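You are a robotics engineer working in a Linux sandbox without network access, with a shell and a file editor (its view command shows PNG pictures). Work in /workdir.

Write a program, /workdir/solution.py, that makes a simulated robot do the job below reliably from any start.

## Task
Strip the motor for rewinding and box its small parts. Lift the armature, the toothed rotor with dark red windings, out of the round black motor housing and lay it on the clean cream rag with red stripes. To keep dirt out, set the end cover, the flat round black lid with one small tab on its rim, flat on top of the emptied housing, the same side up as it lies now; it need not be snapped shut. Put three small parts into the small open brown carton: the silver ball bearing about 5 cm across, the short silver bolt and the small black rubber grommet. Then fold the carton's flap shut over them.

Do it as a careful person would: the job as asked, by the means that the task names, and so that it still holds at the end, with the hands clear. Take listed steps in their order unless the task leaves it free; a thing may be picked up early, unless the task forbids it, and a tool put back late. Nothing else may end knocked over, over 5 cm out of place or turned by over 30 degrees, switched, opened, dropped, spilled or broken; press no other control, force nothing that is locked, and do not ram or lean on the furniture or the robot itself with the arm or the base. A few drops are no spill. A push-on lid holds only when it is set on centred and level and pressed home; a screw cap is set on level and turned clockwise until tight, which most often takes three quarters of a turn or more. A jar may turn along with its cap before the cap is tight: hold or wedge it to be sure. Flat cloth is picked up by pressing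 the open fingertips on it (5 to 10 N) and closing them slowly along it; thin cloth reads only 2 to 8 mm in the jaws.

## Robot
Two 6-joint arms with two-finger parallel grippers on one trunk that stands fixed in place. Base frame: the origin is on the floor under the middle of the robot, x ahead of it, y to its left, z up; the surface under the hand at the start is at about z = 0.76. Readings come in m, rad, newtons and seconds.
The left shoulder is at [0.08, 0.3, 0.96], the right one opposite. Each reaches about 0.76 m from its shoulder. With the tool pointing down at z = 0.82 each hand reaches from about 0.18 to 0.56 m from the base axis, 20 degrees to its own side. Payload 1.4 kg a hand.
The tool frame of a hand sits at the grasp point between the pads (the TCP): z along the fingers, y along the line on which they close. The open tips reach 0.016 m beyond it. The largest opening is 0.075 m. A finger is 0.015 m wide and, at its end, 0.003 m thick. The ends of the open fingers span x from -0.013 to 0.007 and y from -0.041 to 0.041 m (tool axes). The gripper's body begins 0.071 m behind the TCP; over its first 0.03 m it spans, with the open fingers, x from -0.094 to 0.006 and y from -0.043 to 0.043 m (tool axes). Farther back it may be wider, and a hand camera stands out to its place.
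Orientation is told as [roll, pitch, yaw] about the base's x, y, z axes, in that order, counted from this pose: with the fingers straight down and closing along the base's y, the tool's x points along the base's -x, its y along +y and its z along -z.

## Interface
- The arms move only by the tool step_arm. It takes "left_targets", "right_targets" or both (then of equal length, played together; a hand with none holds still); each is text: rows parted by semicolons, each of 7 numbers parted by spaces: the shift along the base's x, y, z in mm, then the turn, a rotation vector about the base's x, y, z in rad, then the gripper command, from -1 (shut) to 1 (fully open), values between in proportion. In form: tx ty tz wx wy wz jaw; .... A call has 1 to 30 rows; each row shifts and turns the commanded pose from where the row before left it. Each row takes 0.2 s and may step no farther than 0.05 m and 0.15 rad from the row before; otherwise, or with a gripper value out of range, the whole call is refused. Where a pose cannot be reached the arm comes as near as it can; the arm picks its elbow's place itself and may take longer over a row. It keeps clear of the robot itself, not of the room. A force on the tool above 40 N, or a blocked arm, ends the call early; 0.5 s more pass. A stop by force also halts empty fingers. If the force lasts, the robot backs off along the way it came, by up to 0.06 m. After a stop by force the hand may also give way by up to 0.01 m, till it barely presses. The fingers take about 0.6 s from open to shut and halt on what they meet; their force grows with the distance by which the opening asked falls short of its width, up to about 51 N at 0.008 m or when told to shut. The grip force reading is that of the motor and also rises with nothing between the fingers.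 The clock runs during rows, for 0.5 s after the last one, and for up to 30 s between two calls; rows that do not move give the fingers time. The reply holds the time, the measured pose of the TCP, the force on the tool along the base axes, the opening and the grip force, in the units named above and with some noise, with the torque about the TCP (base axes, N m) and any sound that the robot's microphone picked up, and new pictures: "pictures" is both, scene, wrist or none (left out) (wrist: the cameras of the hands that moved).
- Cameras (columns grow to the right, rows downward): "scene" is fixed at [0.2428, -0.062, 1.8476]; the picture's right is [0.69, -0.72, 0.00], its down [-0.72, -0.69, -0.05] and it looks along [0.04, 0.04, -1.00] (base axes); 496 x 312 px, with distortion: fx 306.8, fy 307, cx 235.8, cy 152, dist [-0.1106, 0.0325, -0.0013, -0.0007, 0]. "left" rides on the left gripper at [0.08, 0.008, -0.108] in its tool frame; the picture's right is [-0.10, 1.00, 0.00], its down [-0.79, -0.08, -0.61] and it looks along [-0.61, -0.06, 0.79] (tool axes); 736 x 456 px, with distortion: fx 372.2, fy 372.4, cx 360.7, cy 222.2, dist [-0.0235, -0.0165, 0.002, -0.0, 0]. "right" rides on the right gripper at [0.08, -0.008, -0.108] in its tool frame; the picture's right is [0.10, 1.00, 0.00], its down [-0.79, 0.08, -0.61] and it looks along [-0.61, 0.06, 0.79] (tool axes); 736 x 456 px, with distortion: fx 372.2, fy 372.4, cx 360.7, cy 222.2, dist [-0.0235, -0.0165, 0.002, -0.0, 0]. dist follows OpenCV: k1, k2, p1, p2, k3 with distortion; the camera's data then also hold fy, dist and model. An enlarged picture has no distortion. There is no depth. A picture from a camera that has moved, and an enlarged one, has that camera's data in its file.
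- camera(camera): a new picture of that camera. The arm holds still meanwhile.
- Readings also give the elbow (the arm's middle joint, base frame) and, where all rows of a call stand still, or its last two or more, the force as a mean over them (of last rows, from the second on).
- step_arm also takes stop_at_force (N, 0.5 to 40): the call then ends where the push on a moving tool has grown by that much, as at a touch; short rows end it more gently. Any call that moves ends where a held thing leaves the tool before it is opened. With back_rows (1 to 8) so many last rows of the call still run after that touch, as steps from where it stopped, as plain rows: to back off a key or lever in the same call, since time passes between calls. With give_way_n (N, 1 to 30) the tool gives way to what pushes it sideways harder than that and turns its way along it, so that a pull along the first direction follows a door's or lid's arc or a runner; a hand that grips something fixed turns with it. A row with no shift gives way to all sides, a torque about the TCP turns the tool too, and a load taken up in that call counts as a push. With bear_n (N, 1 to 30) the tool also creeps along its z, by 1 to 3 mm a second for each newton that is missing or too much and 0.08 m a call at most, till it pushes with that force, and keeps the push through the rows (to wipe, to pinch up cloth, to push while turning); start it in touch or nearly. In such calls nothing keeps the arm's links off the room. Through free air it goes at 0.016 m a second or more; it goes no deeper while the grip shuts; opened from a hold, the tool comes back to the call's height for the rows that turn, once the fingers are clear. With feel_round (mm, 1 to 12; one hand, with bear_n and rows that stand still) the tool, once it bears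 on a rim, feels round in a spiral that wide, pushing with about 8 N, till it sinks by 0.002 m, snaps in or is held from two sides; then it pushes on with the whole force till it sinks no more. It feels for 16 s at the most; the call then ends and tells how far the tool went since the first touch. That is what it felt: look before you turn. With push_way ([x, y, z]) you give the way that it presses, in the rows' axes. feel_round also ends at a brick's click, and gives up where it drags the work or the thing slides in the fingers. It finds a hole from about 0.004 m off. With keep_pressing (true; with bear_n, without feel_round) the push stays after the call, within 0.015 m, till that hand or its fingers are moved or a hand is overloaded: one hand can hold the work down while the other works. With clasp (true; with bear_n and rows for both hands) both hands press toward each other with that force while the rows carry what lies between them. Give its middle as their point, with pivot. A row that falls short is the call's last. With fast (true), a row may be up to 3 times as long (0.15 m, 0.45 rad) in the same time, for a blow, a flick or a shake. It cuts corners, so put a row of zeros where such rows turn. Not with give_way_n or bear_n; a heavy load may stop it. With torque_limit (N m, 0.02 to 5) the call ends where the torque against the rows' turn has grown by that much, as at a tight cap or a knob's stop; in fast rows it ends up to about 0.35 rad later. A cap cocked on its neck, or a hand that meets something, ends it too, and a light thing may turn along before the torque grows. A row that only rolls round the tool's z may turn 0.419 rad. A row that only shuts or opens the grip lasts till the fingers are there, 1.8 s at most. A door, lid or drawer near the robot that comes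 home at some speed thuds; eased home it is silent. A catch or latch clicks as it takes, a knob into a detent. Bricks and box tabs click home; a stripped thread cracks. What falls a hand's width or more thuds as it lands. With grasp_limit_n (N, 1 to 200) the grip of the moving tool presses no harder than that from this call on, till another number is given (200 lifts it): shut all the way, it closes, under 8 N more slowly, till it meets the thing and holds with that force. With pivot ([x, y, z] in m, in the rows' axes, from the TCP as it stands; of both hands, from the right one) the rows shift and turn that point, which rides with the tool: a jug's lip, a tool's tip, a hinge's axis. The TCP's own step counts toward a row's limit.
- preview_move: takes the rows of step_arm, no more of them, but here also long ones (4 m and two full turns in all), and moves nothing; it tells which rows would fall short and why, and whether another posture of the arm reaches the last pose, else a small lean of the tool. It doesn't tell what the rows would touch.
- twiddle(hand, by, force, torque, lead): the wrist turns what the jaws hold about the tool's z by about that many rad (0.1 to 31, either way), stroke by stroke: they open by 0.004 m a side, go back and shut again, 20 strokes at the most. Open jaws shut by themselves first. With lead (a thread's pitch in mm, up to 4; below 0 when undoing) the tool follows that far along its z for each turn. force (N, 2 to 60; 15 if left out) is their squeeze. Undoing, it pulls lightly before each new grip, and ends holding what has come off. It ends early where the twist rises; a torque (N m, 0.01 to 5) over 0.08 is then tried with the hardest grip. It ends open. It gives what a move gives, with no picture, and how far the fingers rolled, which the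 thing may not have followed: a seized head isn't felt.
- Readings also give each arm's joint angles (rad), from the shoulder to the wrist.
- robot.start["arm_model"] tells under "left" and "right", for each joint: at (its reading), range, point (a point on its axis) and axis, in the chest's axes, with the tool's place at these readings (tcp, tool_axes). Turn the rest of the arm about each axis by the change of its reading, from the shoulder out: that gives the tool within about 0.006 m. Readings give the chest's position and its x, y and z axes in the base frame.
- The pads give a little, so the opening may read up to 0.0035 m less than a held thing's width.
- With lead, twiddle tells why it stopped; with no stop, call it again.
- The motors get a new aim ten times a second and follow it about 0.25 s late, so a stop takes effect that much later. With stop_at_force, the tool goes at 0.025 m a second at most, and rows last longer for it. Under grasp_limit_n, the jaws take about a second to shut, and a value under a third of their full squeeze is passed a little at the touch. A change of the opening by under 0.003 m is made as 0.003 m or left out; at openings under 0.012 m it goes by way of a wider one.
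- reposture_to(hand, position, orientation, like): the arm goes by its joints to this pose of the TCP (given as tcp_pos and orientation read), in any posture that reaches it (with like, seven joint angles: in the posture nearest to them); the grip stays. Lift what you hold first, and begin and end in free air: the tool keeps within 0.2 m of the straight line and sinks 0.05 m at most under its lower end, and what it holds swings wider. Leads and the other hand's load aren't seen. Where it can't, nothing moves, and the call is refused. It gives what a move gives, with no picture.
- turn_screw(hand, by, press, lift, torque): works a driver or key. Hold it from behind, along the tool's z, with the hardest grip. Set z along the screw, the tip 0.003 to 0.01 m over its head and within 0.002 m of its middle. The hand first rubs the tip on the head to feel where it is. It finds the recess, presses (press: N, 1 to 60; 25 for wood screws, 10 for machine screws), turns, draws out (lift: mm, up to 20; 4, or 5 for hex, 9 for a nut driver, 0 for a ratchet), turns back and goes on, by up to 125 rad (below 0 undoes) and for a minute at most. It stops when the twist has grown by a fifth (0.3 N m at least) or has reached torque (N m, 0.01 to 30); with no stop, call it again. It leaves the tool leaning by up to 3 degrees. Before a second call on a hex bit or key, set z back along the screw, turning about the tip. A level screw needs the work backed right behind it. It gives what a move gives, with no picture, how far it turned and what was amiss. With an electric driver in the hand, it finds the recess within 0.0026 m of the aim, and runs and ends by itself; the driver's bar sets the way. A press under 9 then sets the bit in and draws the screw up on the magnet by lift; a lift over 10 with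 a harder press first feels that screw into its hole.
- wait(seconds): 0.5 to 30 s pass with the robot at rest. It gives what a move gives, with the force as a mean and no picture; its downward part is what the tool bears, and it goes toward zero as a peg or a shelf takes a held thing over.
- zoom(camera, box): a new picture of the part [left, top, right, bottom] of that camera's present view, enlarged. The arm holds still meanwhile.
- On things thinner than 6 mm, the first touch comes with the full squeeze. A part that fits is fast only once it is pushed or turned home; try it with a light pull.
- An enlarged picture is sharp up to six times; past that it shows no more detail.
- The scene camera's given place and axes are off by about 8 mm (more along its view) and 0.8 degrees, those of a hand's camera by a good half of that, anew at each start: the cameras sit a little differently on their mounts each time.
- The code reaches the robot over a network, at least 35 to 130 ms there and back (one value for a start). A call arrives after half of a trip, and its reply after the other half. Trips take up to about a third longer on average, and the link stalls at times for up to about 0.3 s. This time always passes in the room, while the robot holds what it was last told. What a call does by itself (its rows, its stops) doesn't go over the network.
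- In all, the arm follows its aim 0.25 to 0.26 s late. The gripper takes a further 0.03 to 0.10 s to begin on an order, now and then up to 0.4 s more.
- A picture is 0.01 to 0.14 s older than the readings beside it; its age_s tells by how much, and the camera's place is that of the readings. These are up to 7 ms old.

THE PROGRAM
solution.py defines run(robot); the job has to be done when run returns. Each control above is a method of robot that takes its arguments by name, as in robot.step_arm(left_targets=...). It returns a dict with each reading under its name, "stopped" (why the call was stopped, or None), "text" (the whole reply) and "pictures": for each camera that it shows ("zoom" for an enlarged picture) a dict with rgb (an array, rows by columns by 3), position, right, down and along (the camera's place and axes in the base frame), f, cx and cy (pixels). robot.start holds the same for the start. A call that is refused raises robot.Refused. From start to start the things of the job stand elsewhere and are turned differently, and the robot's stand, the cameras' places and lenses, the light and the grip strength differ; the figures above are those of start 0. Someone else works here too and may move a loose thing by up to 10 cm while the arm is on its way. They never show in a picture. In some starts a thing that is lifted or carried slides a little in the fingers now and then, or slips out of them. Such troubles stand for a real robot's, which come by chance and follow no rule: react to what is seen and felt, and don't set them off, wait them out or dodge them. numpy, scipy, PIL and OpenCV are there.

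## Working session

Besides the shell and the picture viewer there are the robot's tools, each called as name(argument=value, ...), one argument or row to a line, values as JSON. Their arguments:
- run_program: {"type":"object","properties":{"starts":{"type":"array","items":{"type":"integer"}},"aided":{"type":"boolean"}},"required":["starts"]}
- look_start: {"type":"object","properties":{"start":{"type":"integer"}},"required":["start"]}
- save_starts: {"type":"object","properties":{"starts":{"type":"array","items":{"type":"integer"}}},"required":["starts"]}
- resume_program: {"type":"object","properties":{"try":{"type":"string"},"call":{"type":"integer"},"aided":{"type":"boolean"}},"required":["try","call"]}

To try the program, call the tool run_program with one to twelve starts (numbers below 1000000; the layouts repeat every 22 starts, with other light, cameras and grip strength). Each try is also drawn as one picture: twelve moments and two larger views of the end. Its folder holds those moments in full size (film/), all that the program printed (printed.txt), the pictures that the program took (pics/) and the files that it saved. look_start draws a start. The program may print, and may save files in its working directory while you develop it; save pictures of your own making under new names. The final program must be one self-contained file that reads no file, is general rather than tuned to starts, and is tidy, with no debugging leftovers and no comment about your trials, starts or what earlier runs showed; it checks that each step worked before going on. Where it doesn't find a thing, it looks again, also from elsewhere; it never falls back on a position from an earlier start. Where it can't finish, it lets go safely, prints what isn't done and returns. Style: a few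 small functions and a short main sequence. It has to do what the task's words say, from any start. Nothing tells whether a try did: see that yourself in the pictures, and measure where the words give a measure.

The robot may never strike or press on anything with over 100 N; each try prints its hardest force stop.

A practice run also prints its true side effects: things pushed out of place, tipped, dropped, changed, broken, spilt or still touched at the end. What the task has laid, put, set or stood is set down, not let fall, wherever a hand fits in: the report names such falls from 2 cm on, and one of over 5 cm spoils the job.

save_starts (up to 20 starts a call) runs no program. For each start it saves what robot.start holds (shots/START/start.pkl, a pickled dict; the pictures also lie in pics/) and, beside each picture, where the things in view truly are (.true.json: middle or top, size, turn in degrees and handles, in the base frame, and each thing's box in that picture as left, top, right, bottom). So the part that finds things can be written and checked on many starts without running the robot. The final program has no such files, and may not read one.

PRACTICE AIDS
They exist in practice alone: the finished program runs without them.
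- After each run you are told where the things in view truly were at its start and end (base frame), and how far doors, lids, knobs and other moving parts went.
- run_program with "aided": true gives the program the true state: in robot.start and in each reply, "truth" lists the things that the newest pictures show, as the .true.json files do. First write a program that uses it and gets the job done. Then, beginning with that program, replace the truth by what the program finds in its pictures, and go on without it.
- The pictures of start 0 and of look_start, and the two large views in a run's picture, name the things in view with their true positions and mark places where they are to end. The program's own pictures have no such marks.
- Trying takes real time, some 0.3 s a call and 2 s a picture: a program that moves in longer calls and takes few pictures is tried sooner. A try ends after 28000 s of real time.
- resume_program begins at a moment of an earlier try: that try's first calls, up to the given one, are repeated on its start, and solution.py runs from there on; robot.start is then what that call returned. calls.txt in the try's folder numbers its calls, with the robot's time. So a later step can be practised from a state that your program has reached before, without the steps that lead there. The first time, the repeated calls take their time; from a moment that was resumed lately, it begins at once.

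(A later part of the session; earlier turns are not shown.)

View /workdir/tmp/s313.png

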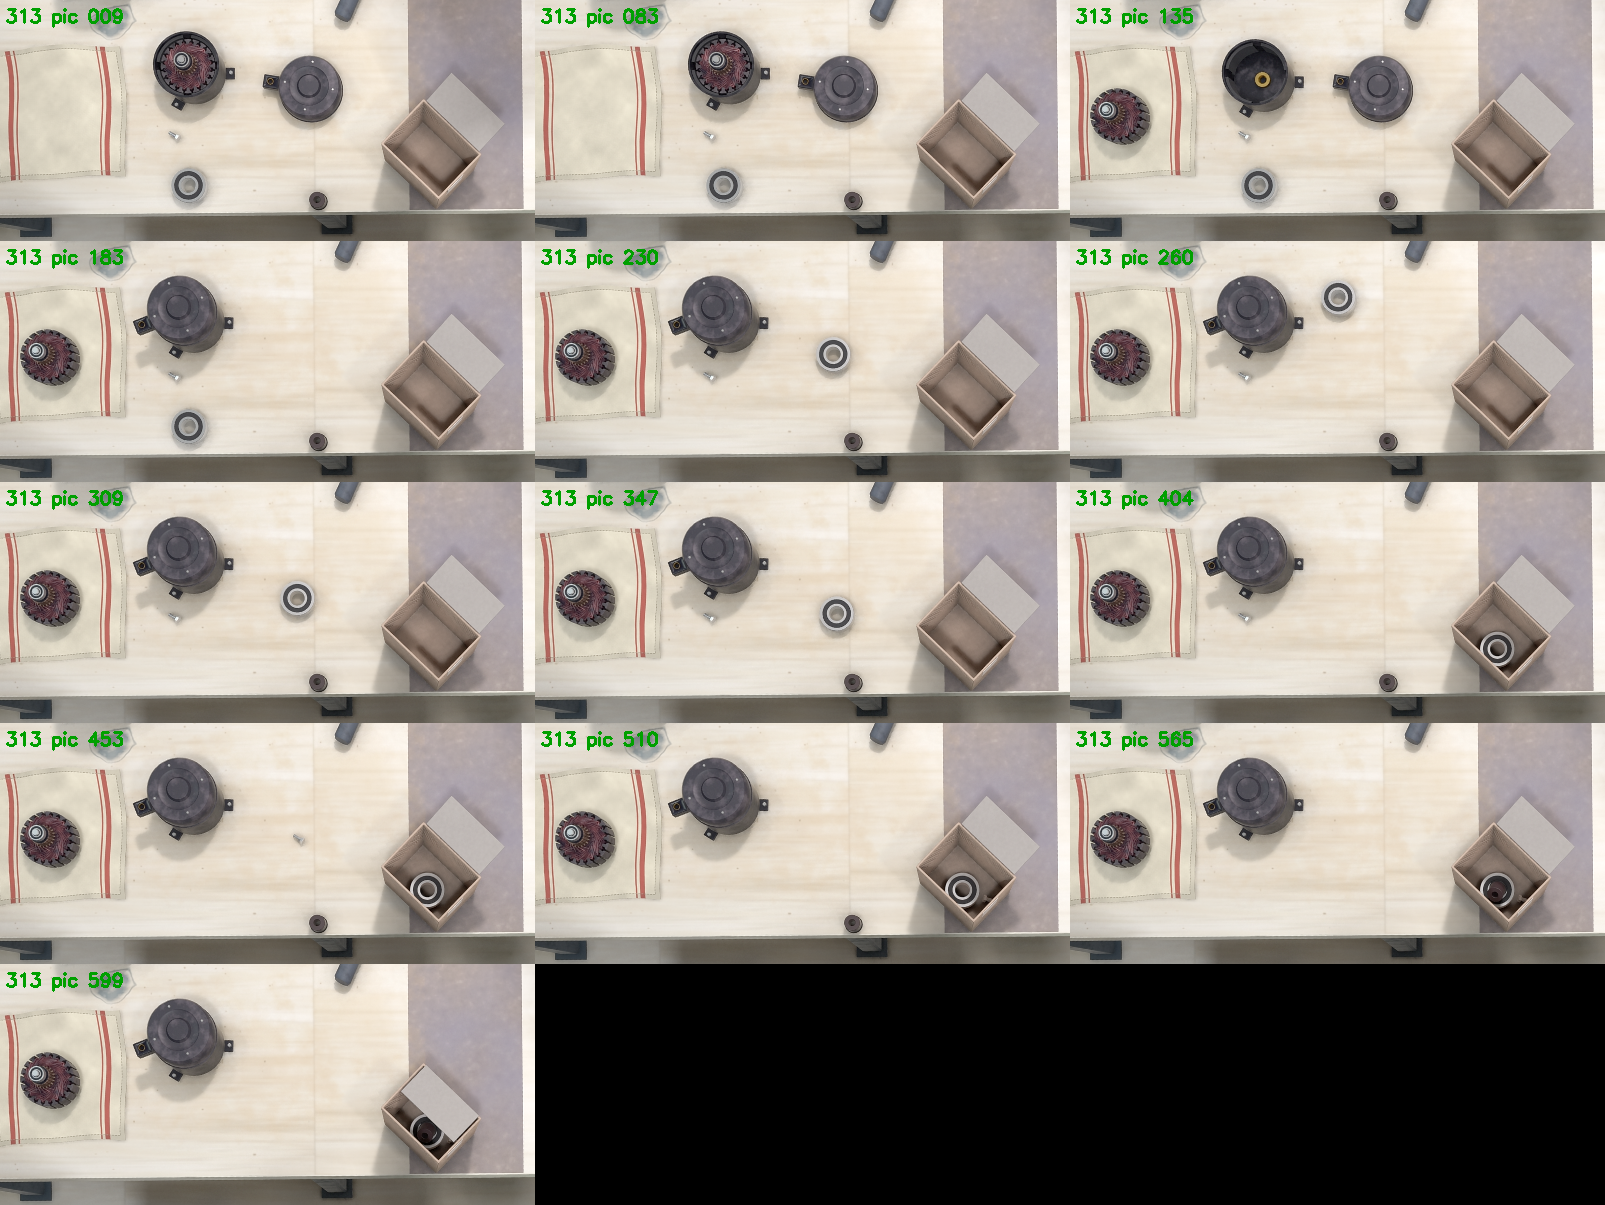

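View /workdir/tmp/s316.png

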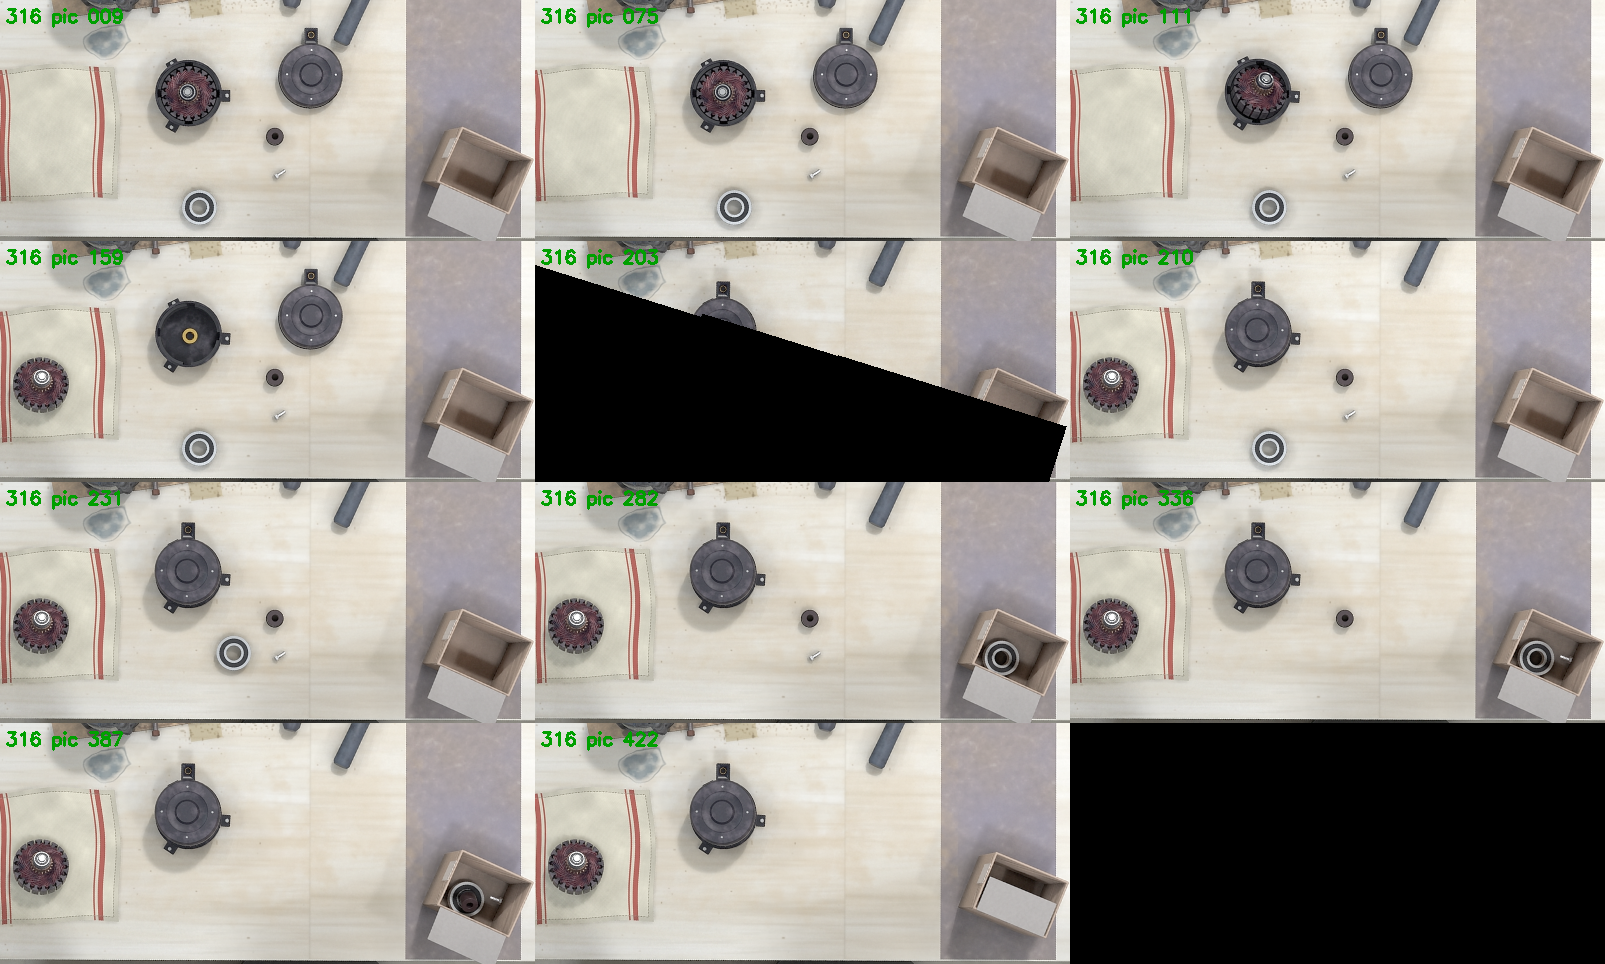

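View /workdir/tmp/s319.png

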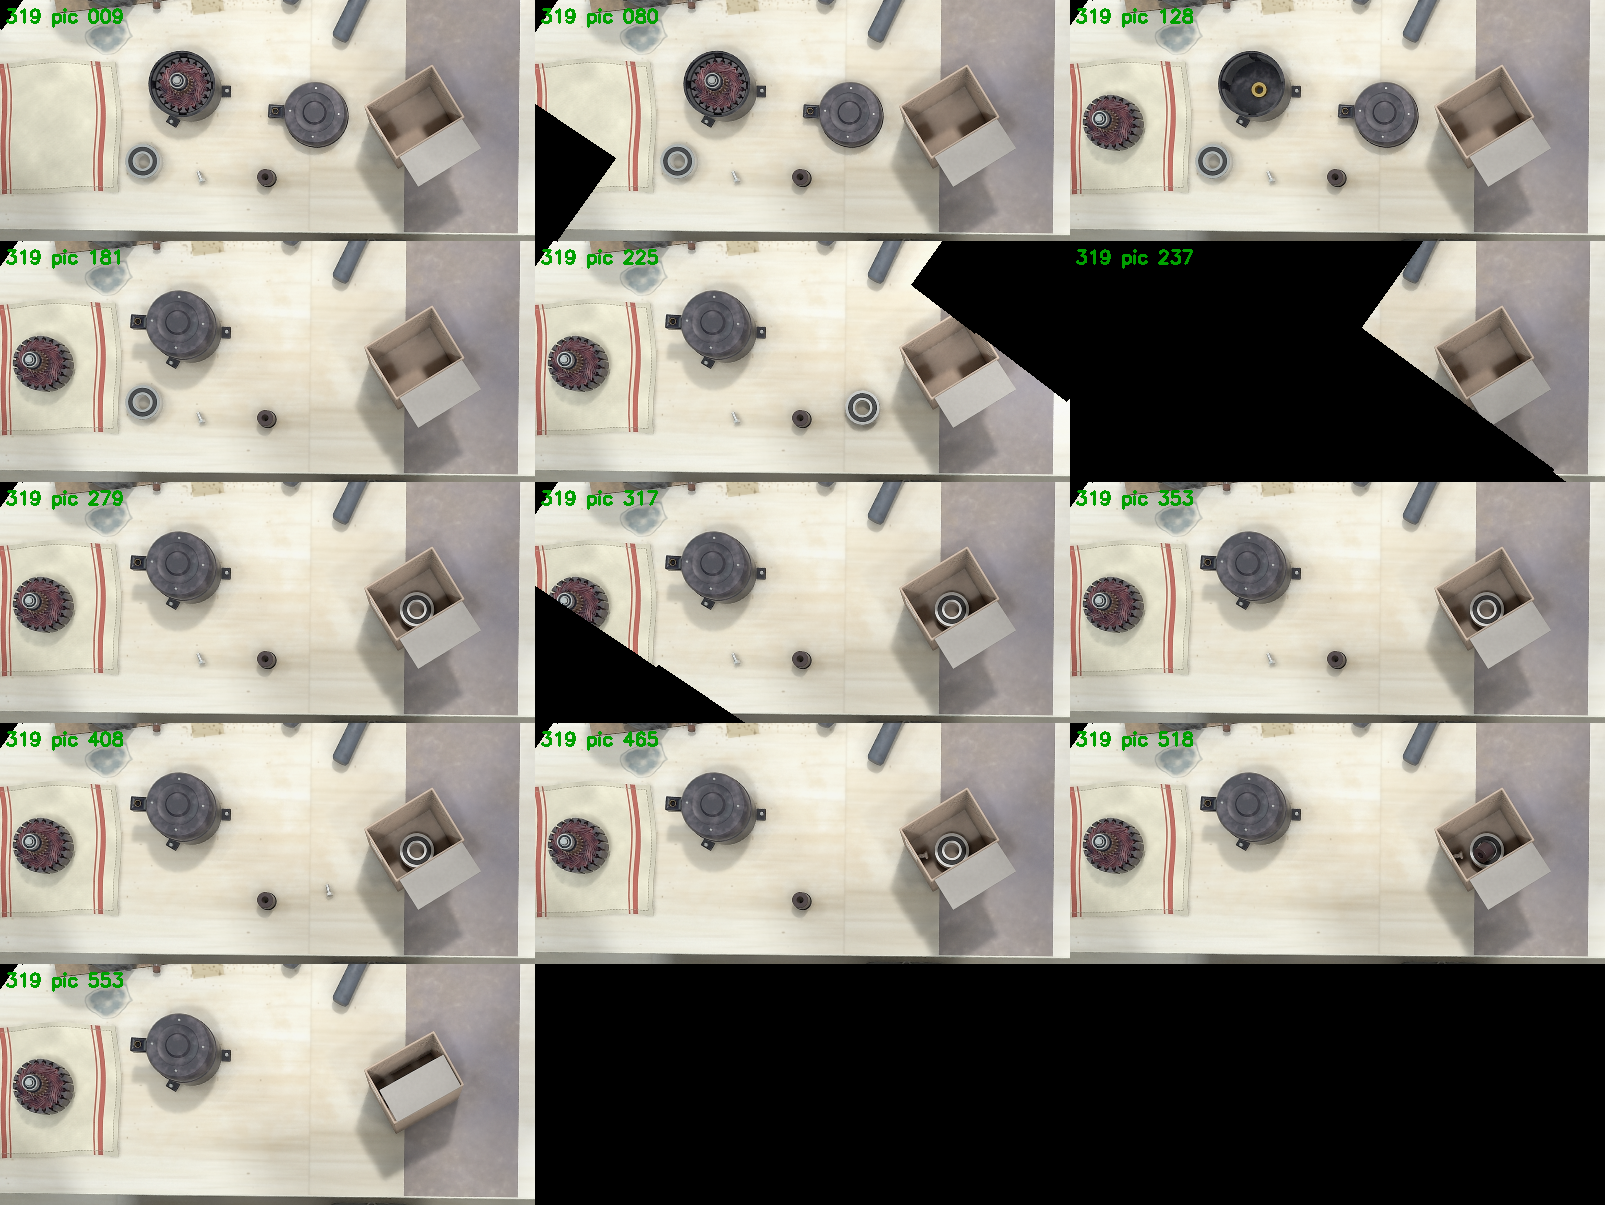

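View /workdir/tmp/s320.png

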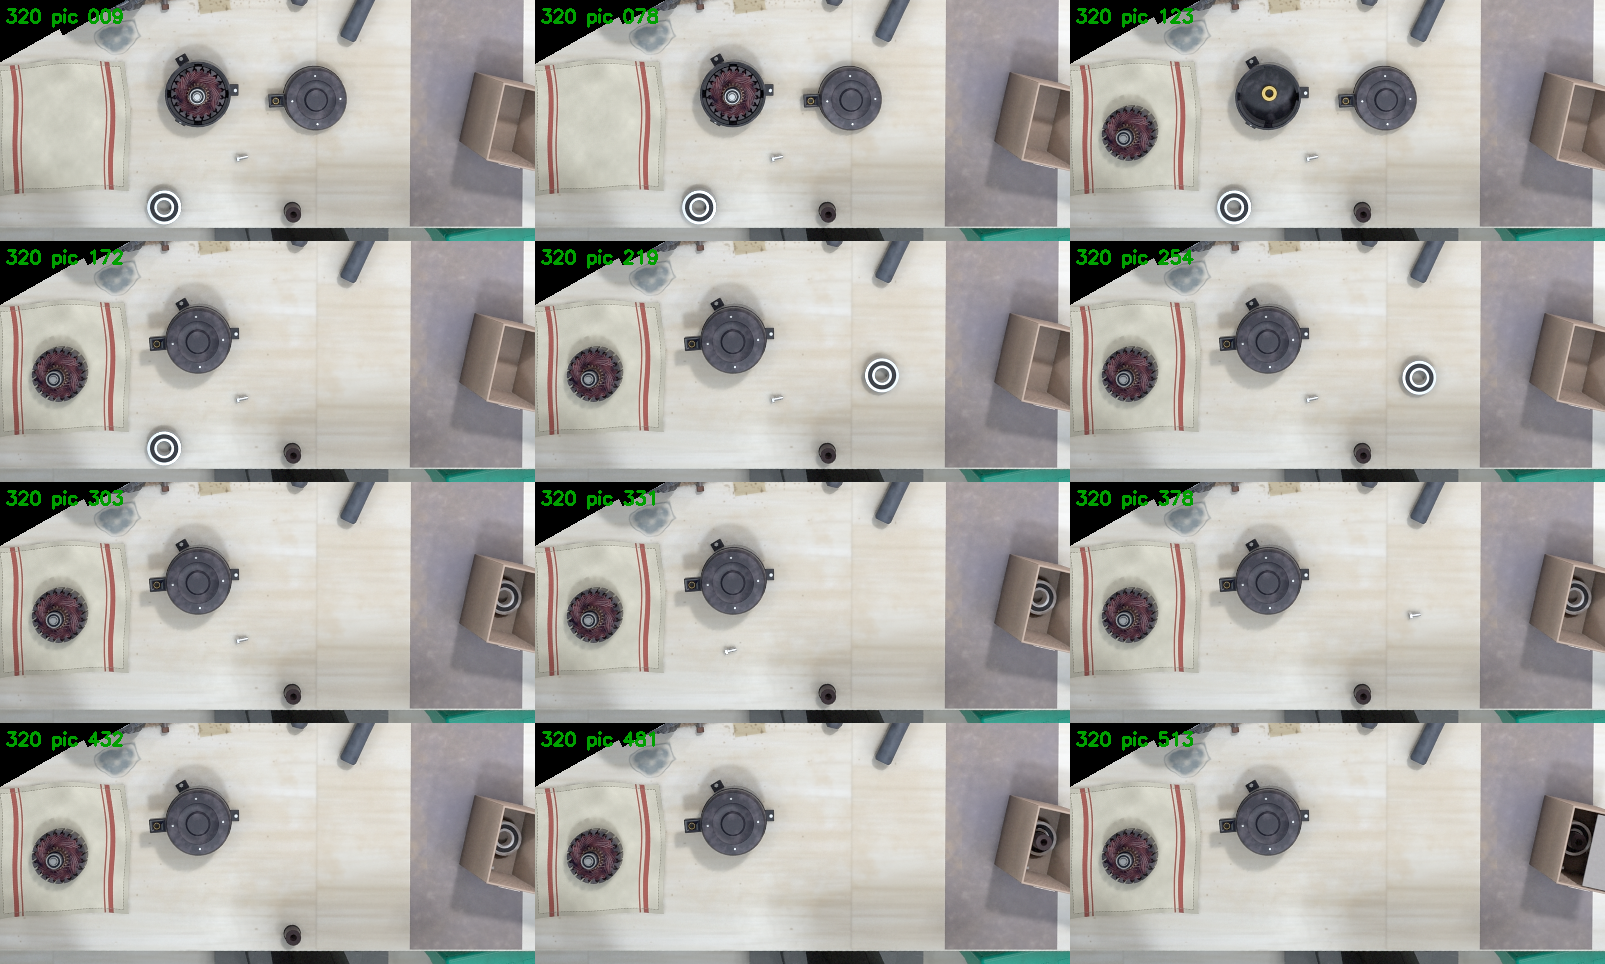

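```bash
cd /workdir && awk '{printf "%s:%s:%s ", $1,$2,substr($4,1,4)} END{print ""}' runs/052_start313/calls.txt | cut -c1-4200; echo; awk '{printf "%s:%s:%s ", $1,$2,substr($4,1,4)} END{print ""}' runs/052_start320/calls.txt | cut -c1-3400; echo; md5sum solution.py runs/052_start313/solution.py runs/051_start300/solution.py; grep -nE "open\(|pickle|truth|imwrite|\.save|start [0-9]|TODO|debug" solution.py; grep -n "print(" solution.py; python -m pyflakes solution.py 2>&1 | head
```

```text
1:1.8:step 2:2.6:step 3:6.2:step 4:8.0:step 5:9.0:step 6:12.6:step 7:12.7:zoom 8:12.8:zoom 9:12.9:zoom 10:13.0:zoom 11:13.1:zoom 12:13.2:zoom 13:13.3:zoom 14:13.4:zoom 15:13.6:zoom 16:13.7:zoom 17:13.8:zoom 18:13.9:zoom 19:14.0:zoom 20:14.1:zoom 21:14.2:zoom 22:14.3:zoom 23:14.4:zoom 24:14.5:zoom 25:14.6:zoom 26:14.7:zoom 27:14.8:zoom 28:14.9:zoom 29:18.0:step 30:18.8:step 31:22.6:step 32:23.4:step 33:26.0:step 34:26.9:step 35:30.3:step 36:31.1:step 37:33.3:step 38:34.1:step 39:36.8:step 40:37.5:step 41:40.8:step 42:41.6:step 43:43.0:step 44:43.8:step 45:47.3:step 46:48.1:step 47:52.9:step 48:56.0:step 49:56.8:step 50:60.6:step 51:61.4:step 52:64.0:step 53:64.9:step 54:68.3:step 55:69.1:step 56:71.3:step 57:72.1:step 58:74.8:step 59:75.6:step 60:78.8:step 61:79.6:step 62:81.2:step 63:82.0:step 64:85.5:step 65:86.3:step 66:91.1:step 67:121.9:step 68:122.0:zoom 69:122.1:zoom 70:122.2:zoom 71:122.3:zoom 72:122.5:zoom 73:122.6:zoom 74:122.7:zoom 75:122.8:zoom 76:122.9:zoom 77:123.0:zoom 78:123.1:zoom 79:123.2:zoom 80:123.3:zoom 81:123.4:zoom 82:123.5:zoom 83:123.6:zoom 84:123.7:zoom 85:123.8:zoom 86:123.9:zoom 87:130.1:prev 88:134.5:step 89:135.7:step 90:136.5:step 91:137.9:step 92:139.1:step 93:139.9:step 94:140.8:step 95:141.6:step 96:142.8:step 97:144.5:step 98:145.9:step 99:147.7:step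 100:149.9:step 101:150.7:step 102:154.1:step 103:154.9:step 104:156.8:step 105:157.6:step 106:159.2:step 107:160.4:step 108:161.6:step 109:162.4:step 110:164.6:step 111:166.4:step 112:168.0:step 113:172.5:step 114:172.6:zoom 115:172.7:zoom 116:172.8:zoom 117:172.9:zoom 118:173.0:zoom 119:173.1:zoom 120:173.2:zoom 121:173.3:zoom 122:173.4:zoom 123:173.5:zoom 124:173.6:zoom 125:173.7:zoom 126:173.8:zoom 127:173.9:zoom 128:174.0:zoom 129:174.2:zoom 130:174.2:zoom 131:174.3:zoom 132:174.4:zoom 133:179.8:prev 134:186.4:step 135:187.7:step 136:189.5:step 137:190.3:step 138:192.6:step 139:193.4:step 140:196.1:step 141:197.7:step 142:199.3:step 143:200.7:step 144:202.5:step 145:204.7:step 146:207.5:step 147:208.3:step 148:209.1:step 149:209.9:step 150:211.6:step 151:212.8:step 152:214.0:step 153:214.8:step 154:217.0:step 155:218.8:step 156:220.5:step 157:226.7:step 158:226.8:zoom 159:226.9:zoom 160:227.0:zoom 161:227.1:zoom 162:227.2:zoom 163:227.3:zoom 164:227.4:zoom 165:227.5:zoom 166:227.6:zoom 167:227.7:zoom 168:227.8:zoom 169:227.9:zoom 170:228.0:zoom 171:228.1:zoom 172:228.2:zoom 173:228.3:zoom 174:228.4:zoom 175:228.5:zoom 176:228.6:zoom 177:233.4:prev 178:233.8:prev 179:234.1:prev 180:240.7:step 181:241.9:step 182:243.9:step 183:244.7:step 184:246.0:step 185:247.2:step 186:248.0:step 187:249.3:step 188:250.9:step 189:252.3:step 190:253.3:step 191:254.5:step 192:257.7:step 193:258.6:step 194:260.5:step 195:261.7:step 196:262.9:step 197:264.7:step 198:266.8:step 199:273.4:step 200:274.6:step 201:274.7:zoom 202:274.8:zoom 203:274.9:zoom 204:275.0:zoom 205:275.1:zoom 206:275.2:zoom 207:275.3:zoom 208:275.4:zoom 209:275.5:zoom 210:275.6:zoom 211:275.7:zoom 212:275.8:zoom 213:275.9:zoom 214:276.0:zoom 215:276.1:zoom 216:276.2:zoom 217:276.3:zoom 218:276.6:zoom 219:276.7:zoom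 220:282.5:prev 221:288.3:step 222:290.5:step 223:291.3:step 224:292.6:step 225:293.8:step 226:294.6:step 227:296.4:step 228:298.3:step 229:304.1:step 230:304.2:zoom 231:304.3:zoom 232:304.4:zoom 233:304.5:zoom 234:304.6:zoom 235:304.7:zoom 236:304.8:zoom 237:304.9:zoom 238:305.0:zoom 239:305.1:zoom 240:305.2:zoom 241:305.4:zoom 242:305.5:zoom 243:305.6:zoom 244:305.7:zoom 245:305.8:zoom 246:305.9:zoom 247:306.0:zoom 248:306.1:zoom 249:312.4:prev 250:312.7:prev 251:313.0:prev 252:319.6:step 253:321.8:step 254:322.7:step 255:323.9:step 256:325.4:step 257:326.2:step 258:327.2:step 259:328.8:step 260:330.2:step 261:331.2:step 262:332.5:step 263:334.5:step 264:335.3:step 265:336.3:step 266:337.3:step 267:338.1:step 268:339.7:step 269:340.9:step 270:342.1:step 271:342.9:step 272:344.8:step 273:346.6:step 274:349.0:step 275:355.6:step 276:355.7:zoom 277:355.8:zoom 278:355.9:zoom 279:356.0:zoom 280:356.1:zoom 281:356.2:zoom 282:356.3:zoom 283:356.4:zoom 284:356.5:zoom 285:356.6:zoom 286:356.7:zoom 287:356.8:zoom 288:356.9:zoom 289:357.0:zoom 290:357.1:zoom 291:357.2:zoom 292:357.3:zoom

1:1.8:step 2:2.5:step 3:6.1:step 4:7.8:step 5:8.6:step 6:12.1:step 7:12.2:zoom 8:12.2:zoom 9:12.2:zoom 10:12.3:zoom 11:12.3:zoom 12:12.4:zoom 13:12.4:zoom 14:12.5:zoom 15:12.5:zoom 16:12.6:zoom 17:12.6:zoom 18:12.7:zoom 19:12.7:zoom 20:12.8:zoom 21:12.8:zoom 22:12.9:zoom 23:12.9:zoom 24:13.0:zoom 25:13.0:zoom 26:16.0:step 27:16.8:step 28:20.5:step 29:21.3:step 30:23.9:step 31:24.6:step 32:28.0:step 33:28.7:step 34:30.9:step 35:31.6:step 36:34.2:step 37:35.0:step 38:38.1:step 39:38.9:step 40:40.3:step 41:41.0:step 42:44.4:step 43:45.1:step 44:49.9:step 45:53.0:step 46:53.7:step 47:57.5:step 48:58.2:step 49:60.8:step 50:61.6:step 51:65.0:step 52:65.7:step 53:68.0:step 54:68.7:step 55:71.3:step 56:72.0:step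 57:75.2:step 58:76.0:step 59:77.4:step 60:78.1:step 61:81.5:step 62:82.2:step 63:87.0:step 64:117.8:step 65:117.8:zoom 66:117.9:zoom 67:117.9:zoom 68:118.0:zoom 69:118.0:zoom 70:118.1:zoom 71:118.1:zoom 72:118.2:zoom 73:118.2:zoom 74:118.3:zoom 75:118.3:zoom 76:118.4:zoom 77:118.4:zoom 78:118.5:zoom 79:118.5:zoom 80:124.8:prev 81:130.6:step 82:131.7:step 83:132.5:step 84:133.9:step 85:135.0:step 86:135.8:step 87:137.0:step 88:138.5:step 89:139.9:step 90:141.6:step 91:143.8:step 92:144.5:step 93:147.9:step 94:148.7:step 95:150.4:step 96:151.9:step 97:153.1:step 98:154.3:step 99:155.0:step 100:156.8:step 101:158.5:step 102:160.1:step 103:165.8:step 104:165.9:zoom 105:165.9:zoom 106:166.0:zoom 107:166.0:zoom 108:166.1:zoom 109:166.1:zoom 110:166.2:zoom 111:166.2:zoom 112:166.3:zoom 113:166.3:zoom 114:166.4:zoom 115:166.4:zoom 116:166.5:zoom 117:166.5:zoom 118:166.6:zoom 119:171.8:prev 120:178.4:step 121:179.1:step 122:180.9:step 123:181.6:step 124:183.8:step 125:184.6:step 126:187.2:step 127:188.8:step 128:189.5:step 129:190.3:step 130:191.1:step 131:192.7:step 132:194.1:step 133:195.8:step 134:198.0:step 135:198.7:step 136:201.5:step 137:202.2:step 138:203.0:step 139:203.7:step 140:204.5:step 141:206.0:step 142:207.2:step 143:207.9:step 144:209.3:step 145:211.1:step 146:212.6:step 147:219.2:step 148:219.9:step 149:220.0:zoom 150:220.0:zoom 151:220.1:zoom 152:220.1:zoom 153:220.2:zoom 154:220.2:zoom 155:220.3:zoom 156:220.3:zoom 157:220.4:zoom 158:220.4:zoom 159:220.4:zoom 160:220.5:zoom 161:220.5:zoom 162:220.6:zoom 163:220.7:zoom 164:225.8:prev 165:226.0:prev 166:226.2:prev 167:232.0:step 168:234.1:step 169:234.9:step 170:236.1:step 171:237.2:step 172:238.0:step 173:239.0:step 174:240.6:step 175:241.9:step 176:243.1:step 177:244.4:step 178:248.8:step 179:249.6:step 180:250.5:step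 181:251.2:step 182:252.0:step 183:252.8:step 184:254.3:step 185:255.5:step 186:256.6:step 187:257.4:step 188:258.7:step 189:260.5:step 190:262.8:step 191:268.6:step 192:268.6:zoom 193:268.7:zoom 194:268.7:zoom 195:268.8:zoom 196:268.8:zoom 197:268.9:zoom 198:268.9:zoom 199:268.9:zoom 200:269.0:zoom 201:269.1:zoom 202:269.1:zoom 203:269.1:zoom 204:269.2:zoom 205:269.2:zoom 206:269.3:zoom 207:274.2:prev 208:279.6:step 209:281.6:step 210:282.3:step 211:283.5:step 212:284.7:step 213:285.4:step 214:286.3:step 215:287.0:step 216:288.2:step 217:289.8:step 218:291.1:step 219:292.6:step 220:293.8:step 221:295.1:step 222:296.9:step 223:298.2:step 224:303.7:step 225:303.7:zoom 226:303.8:zoom 227:303.8:zoom 228:303.9:zoom 229:303.9:zoom 230:304.0:zoom 231:304.0:zoom 232:304.1:zoom 233:304.1:zoom 234:304.2:zoom 235:304.2:zoom 236:304.3:zoom 237:304.3:zoom 238:304.4:zoom 239:30

f27361cbd64b8340b62f4fac8a0b5c00  solution.py
f27361cbd64b8340b62f4fac8a0b5c00  runs/052_start313/solution.py
f27361cbd64b8340b62f4fac8a0b5c00  runs/051_start300/solution.py
1590:            print(f"Setback: {trouble}.")
1603:                print(f"Not done: {'; '.join(left_over)}.")
1605:    print("The job is done.")
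python3.13: No module named pyflakes
```

View /workdir/runs/052_start313/film.png

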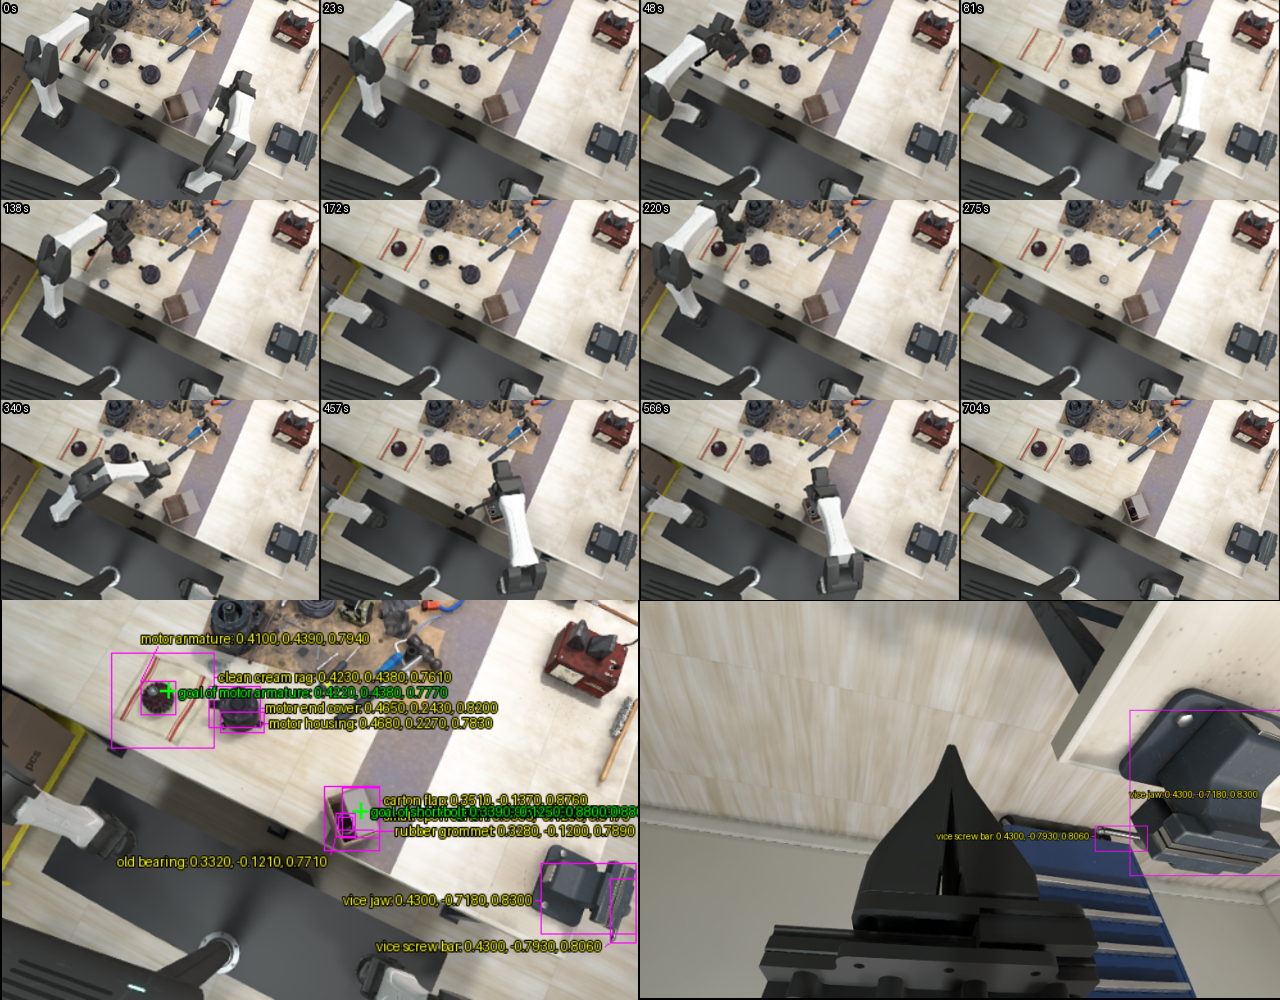

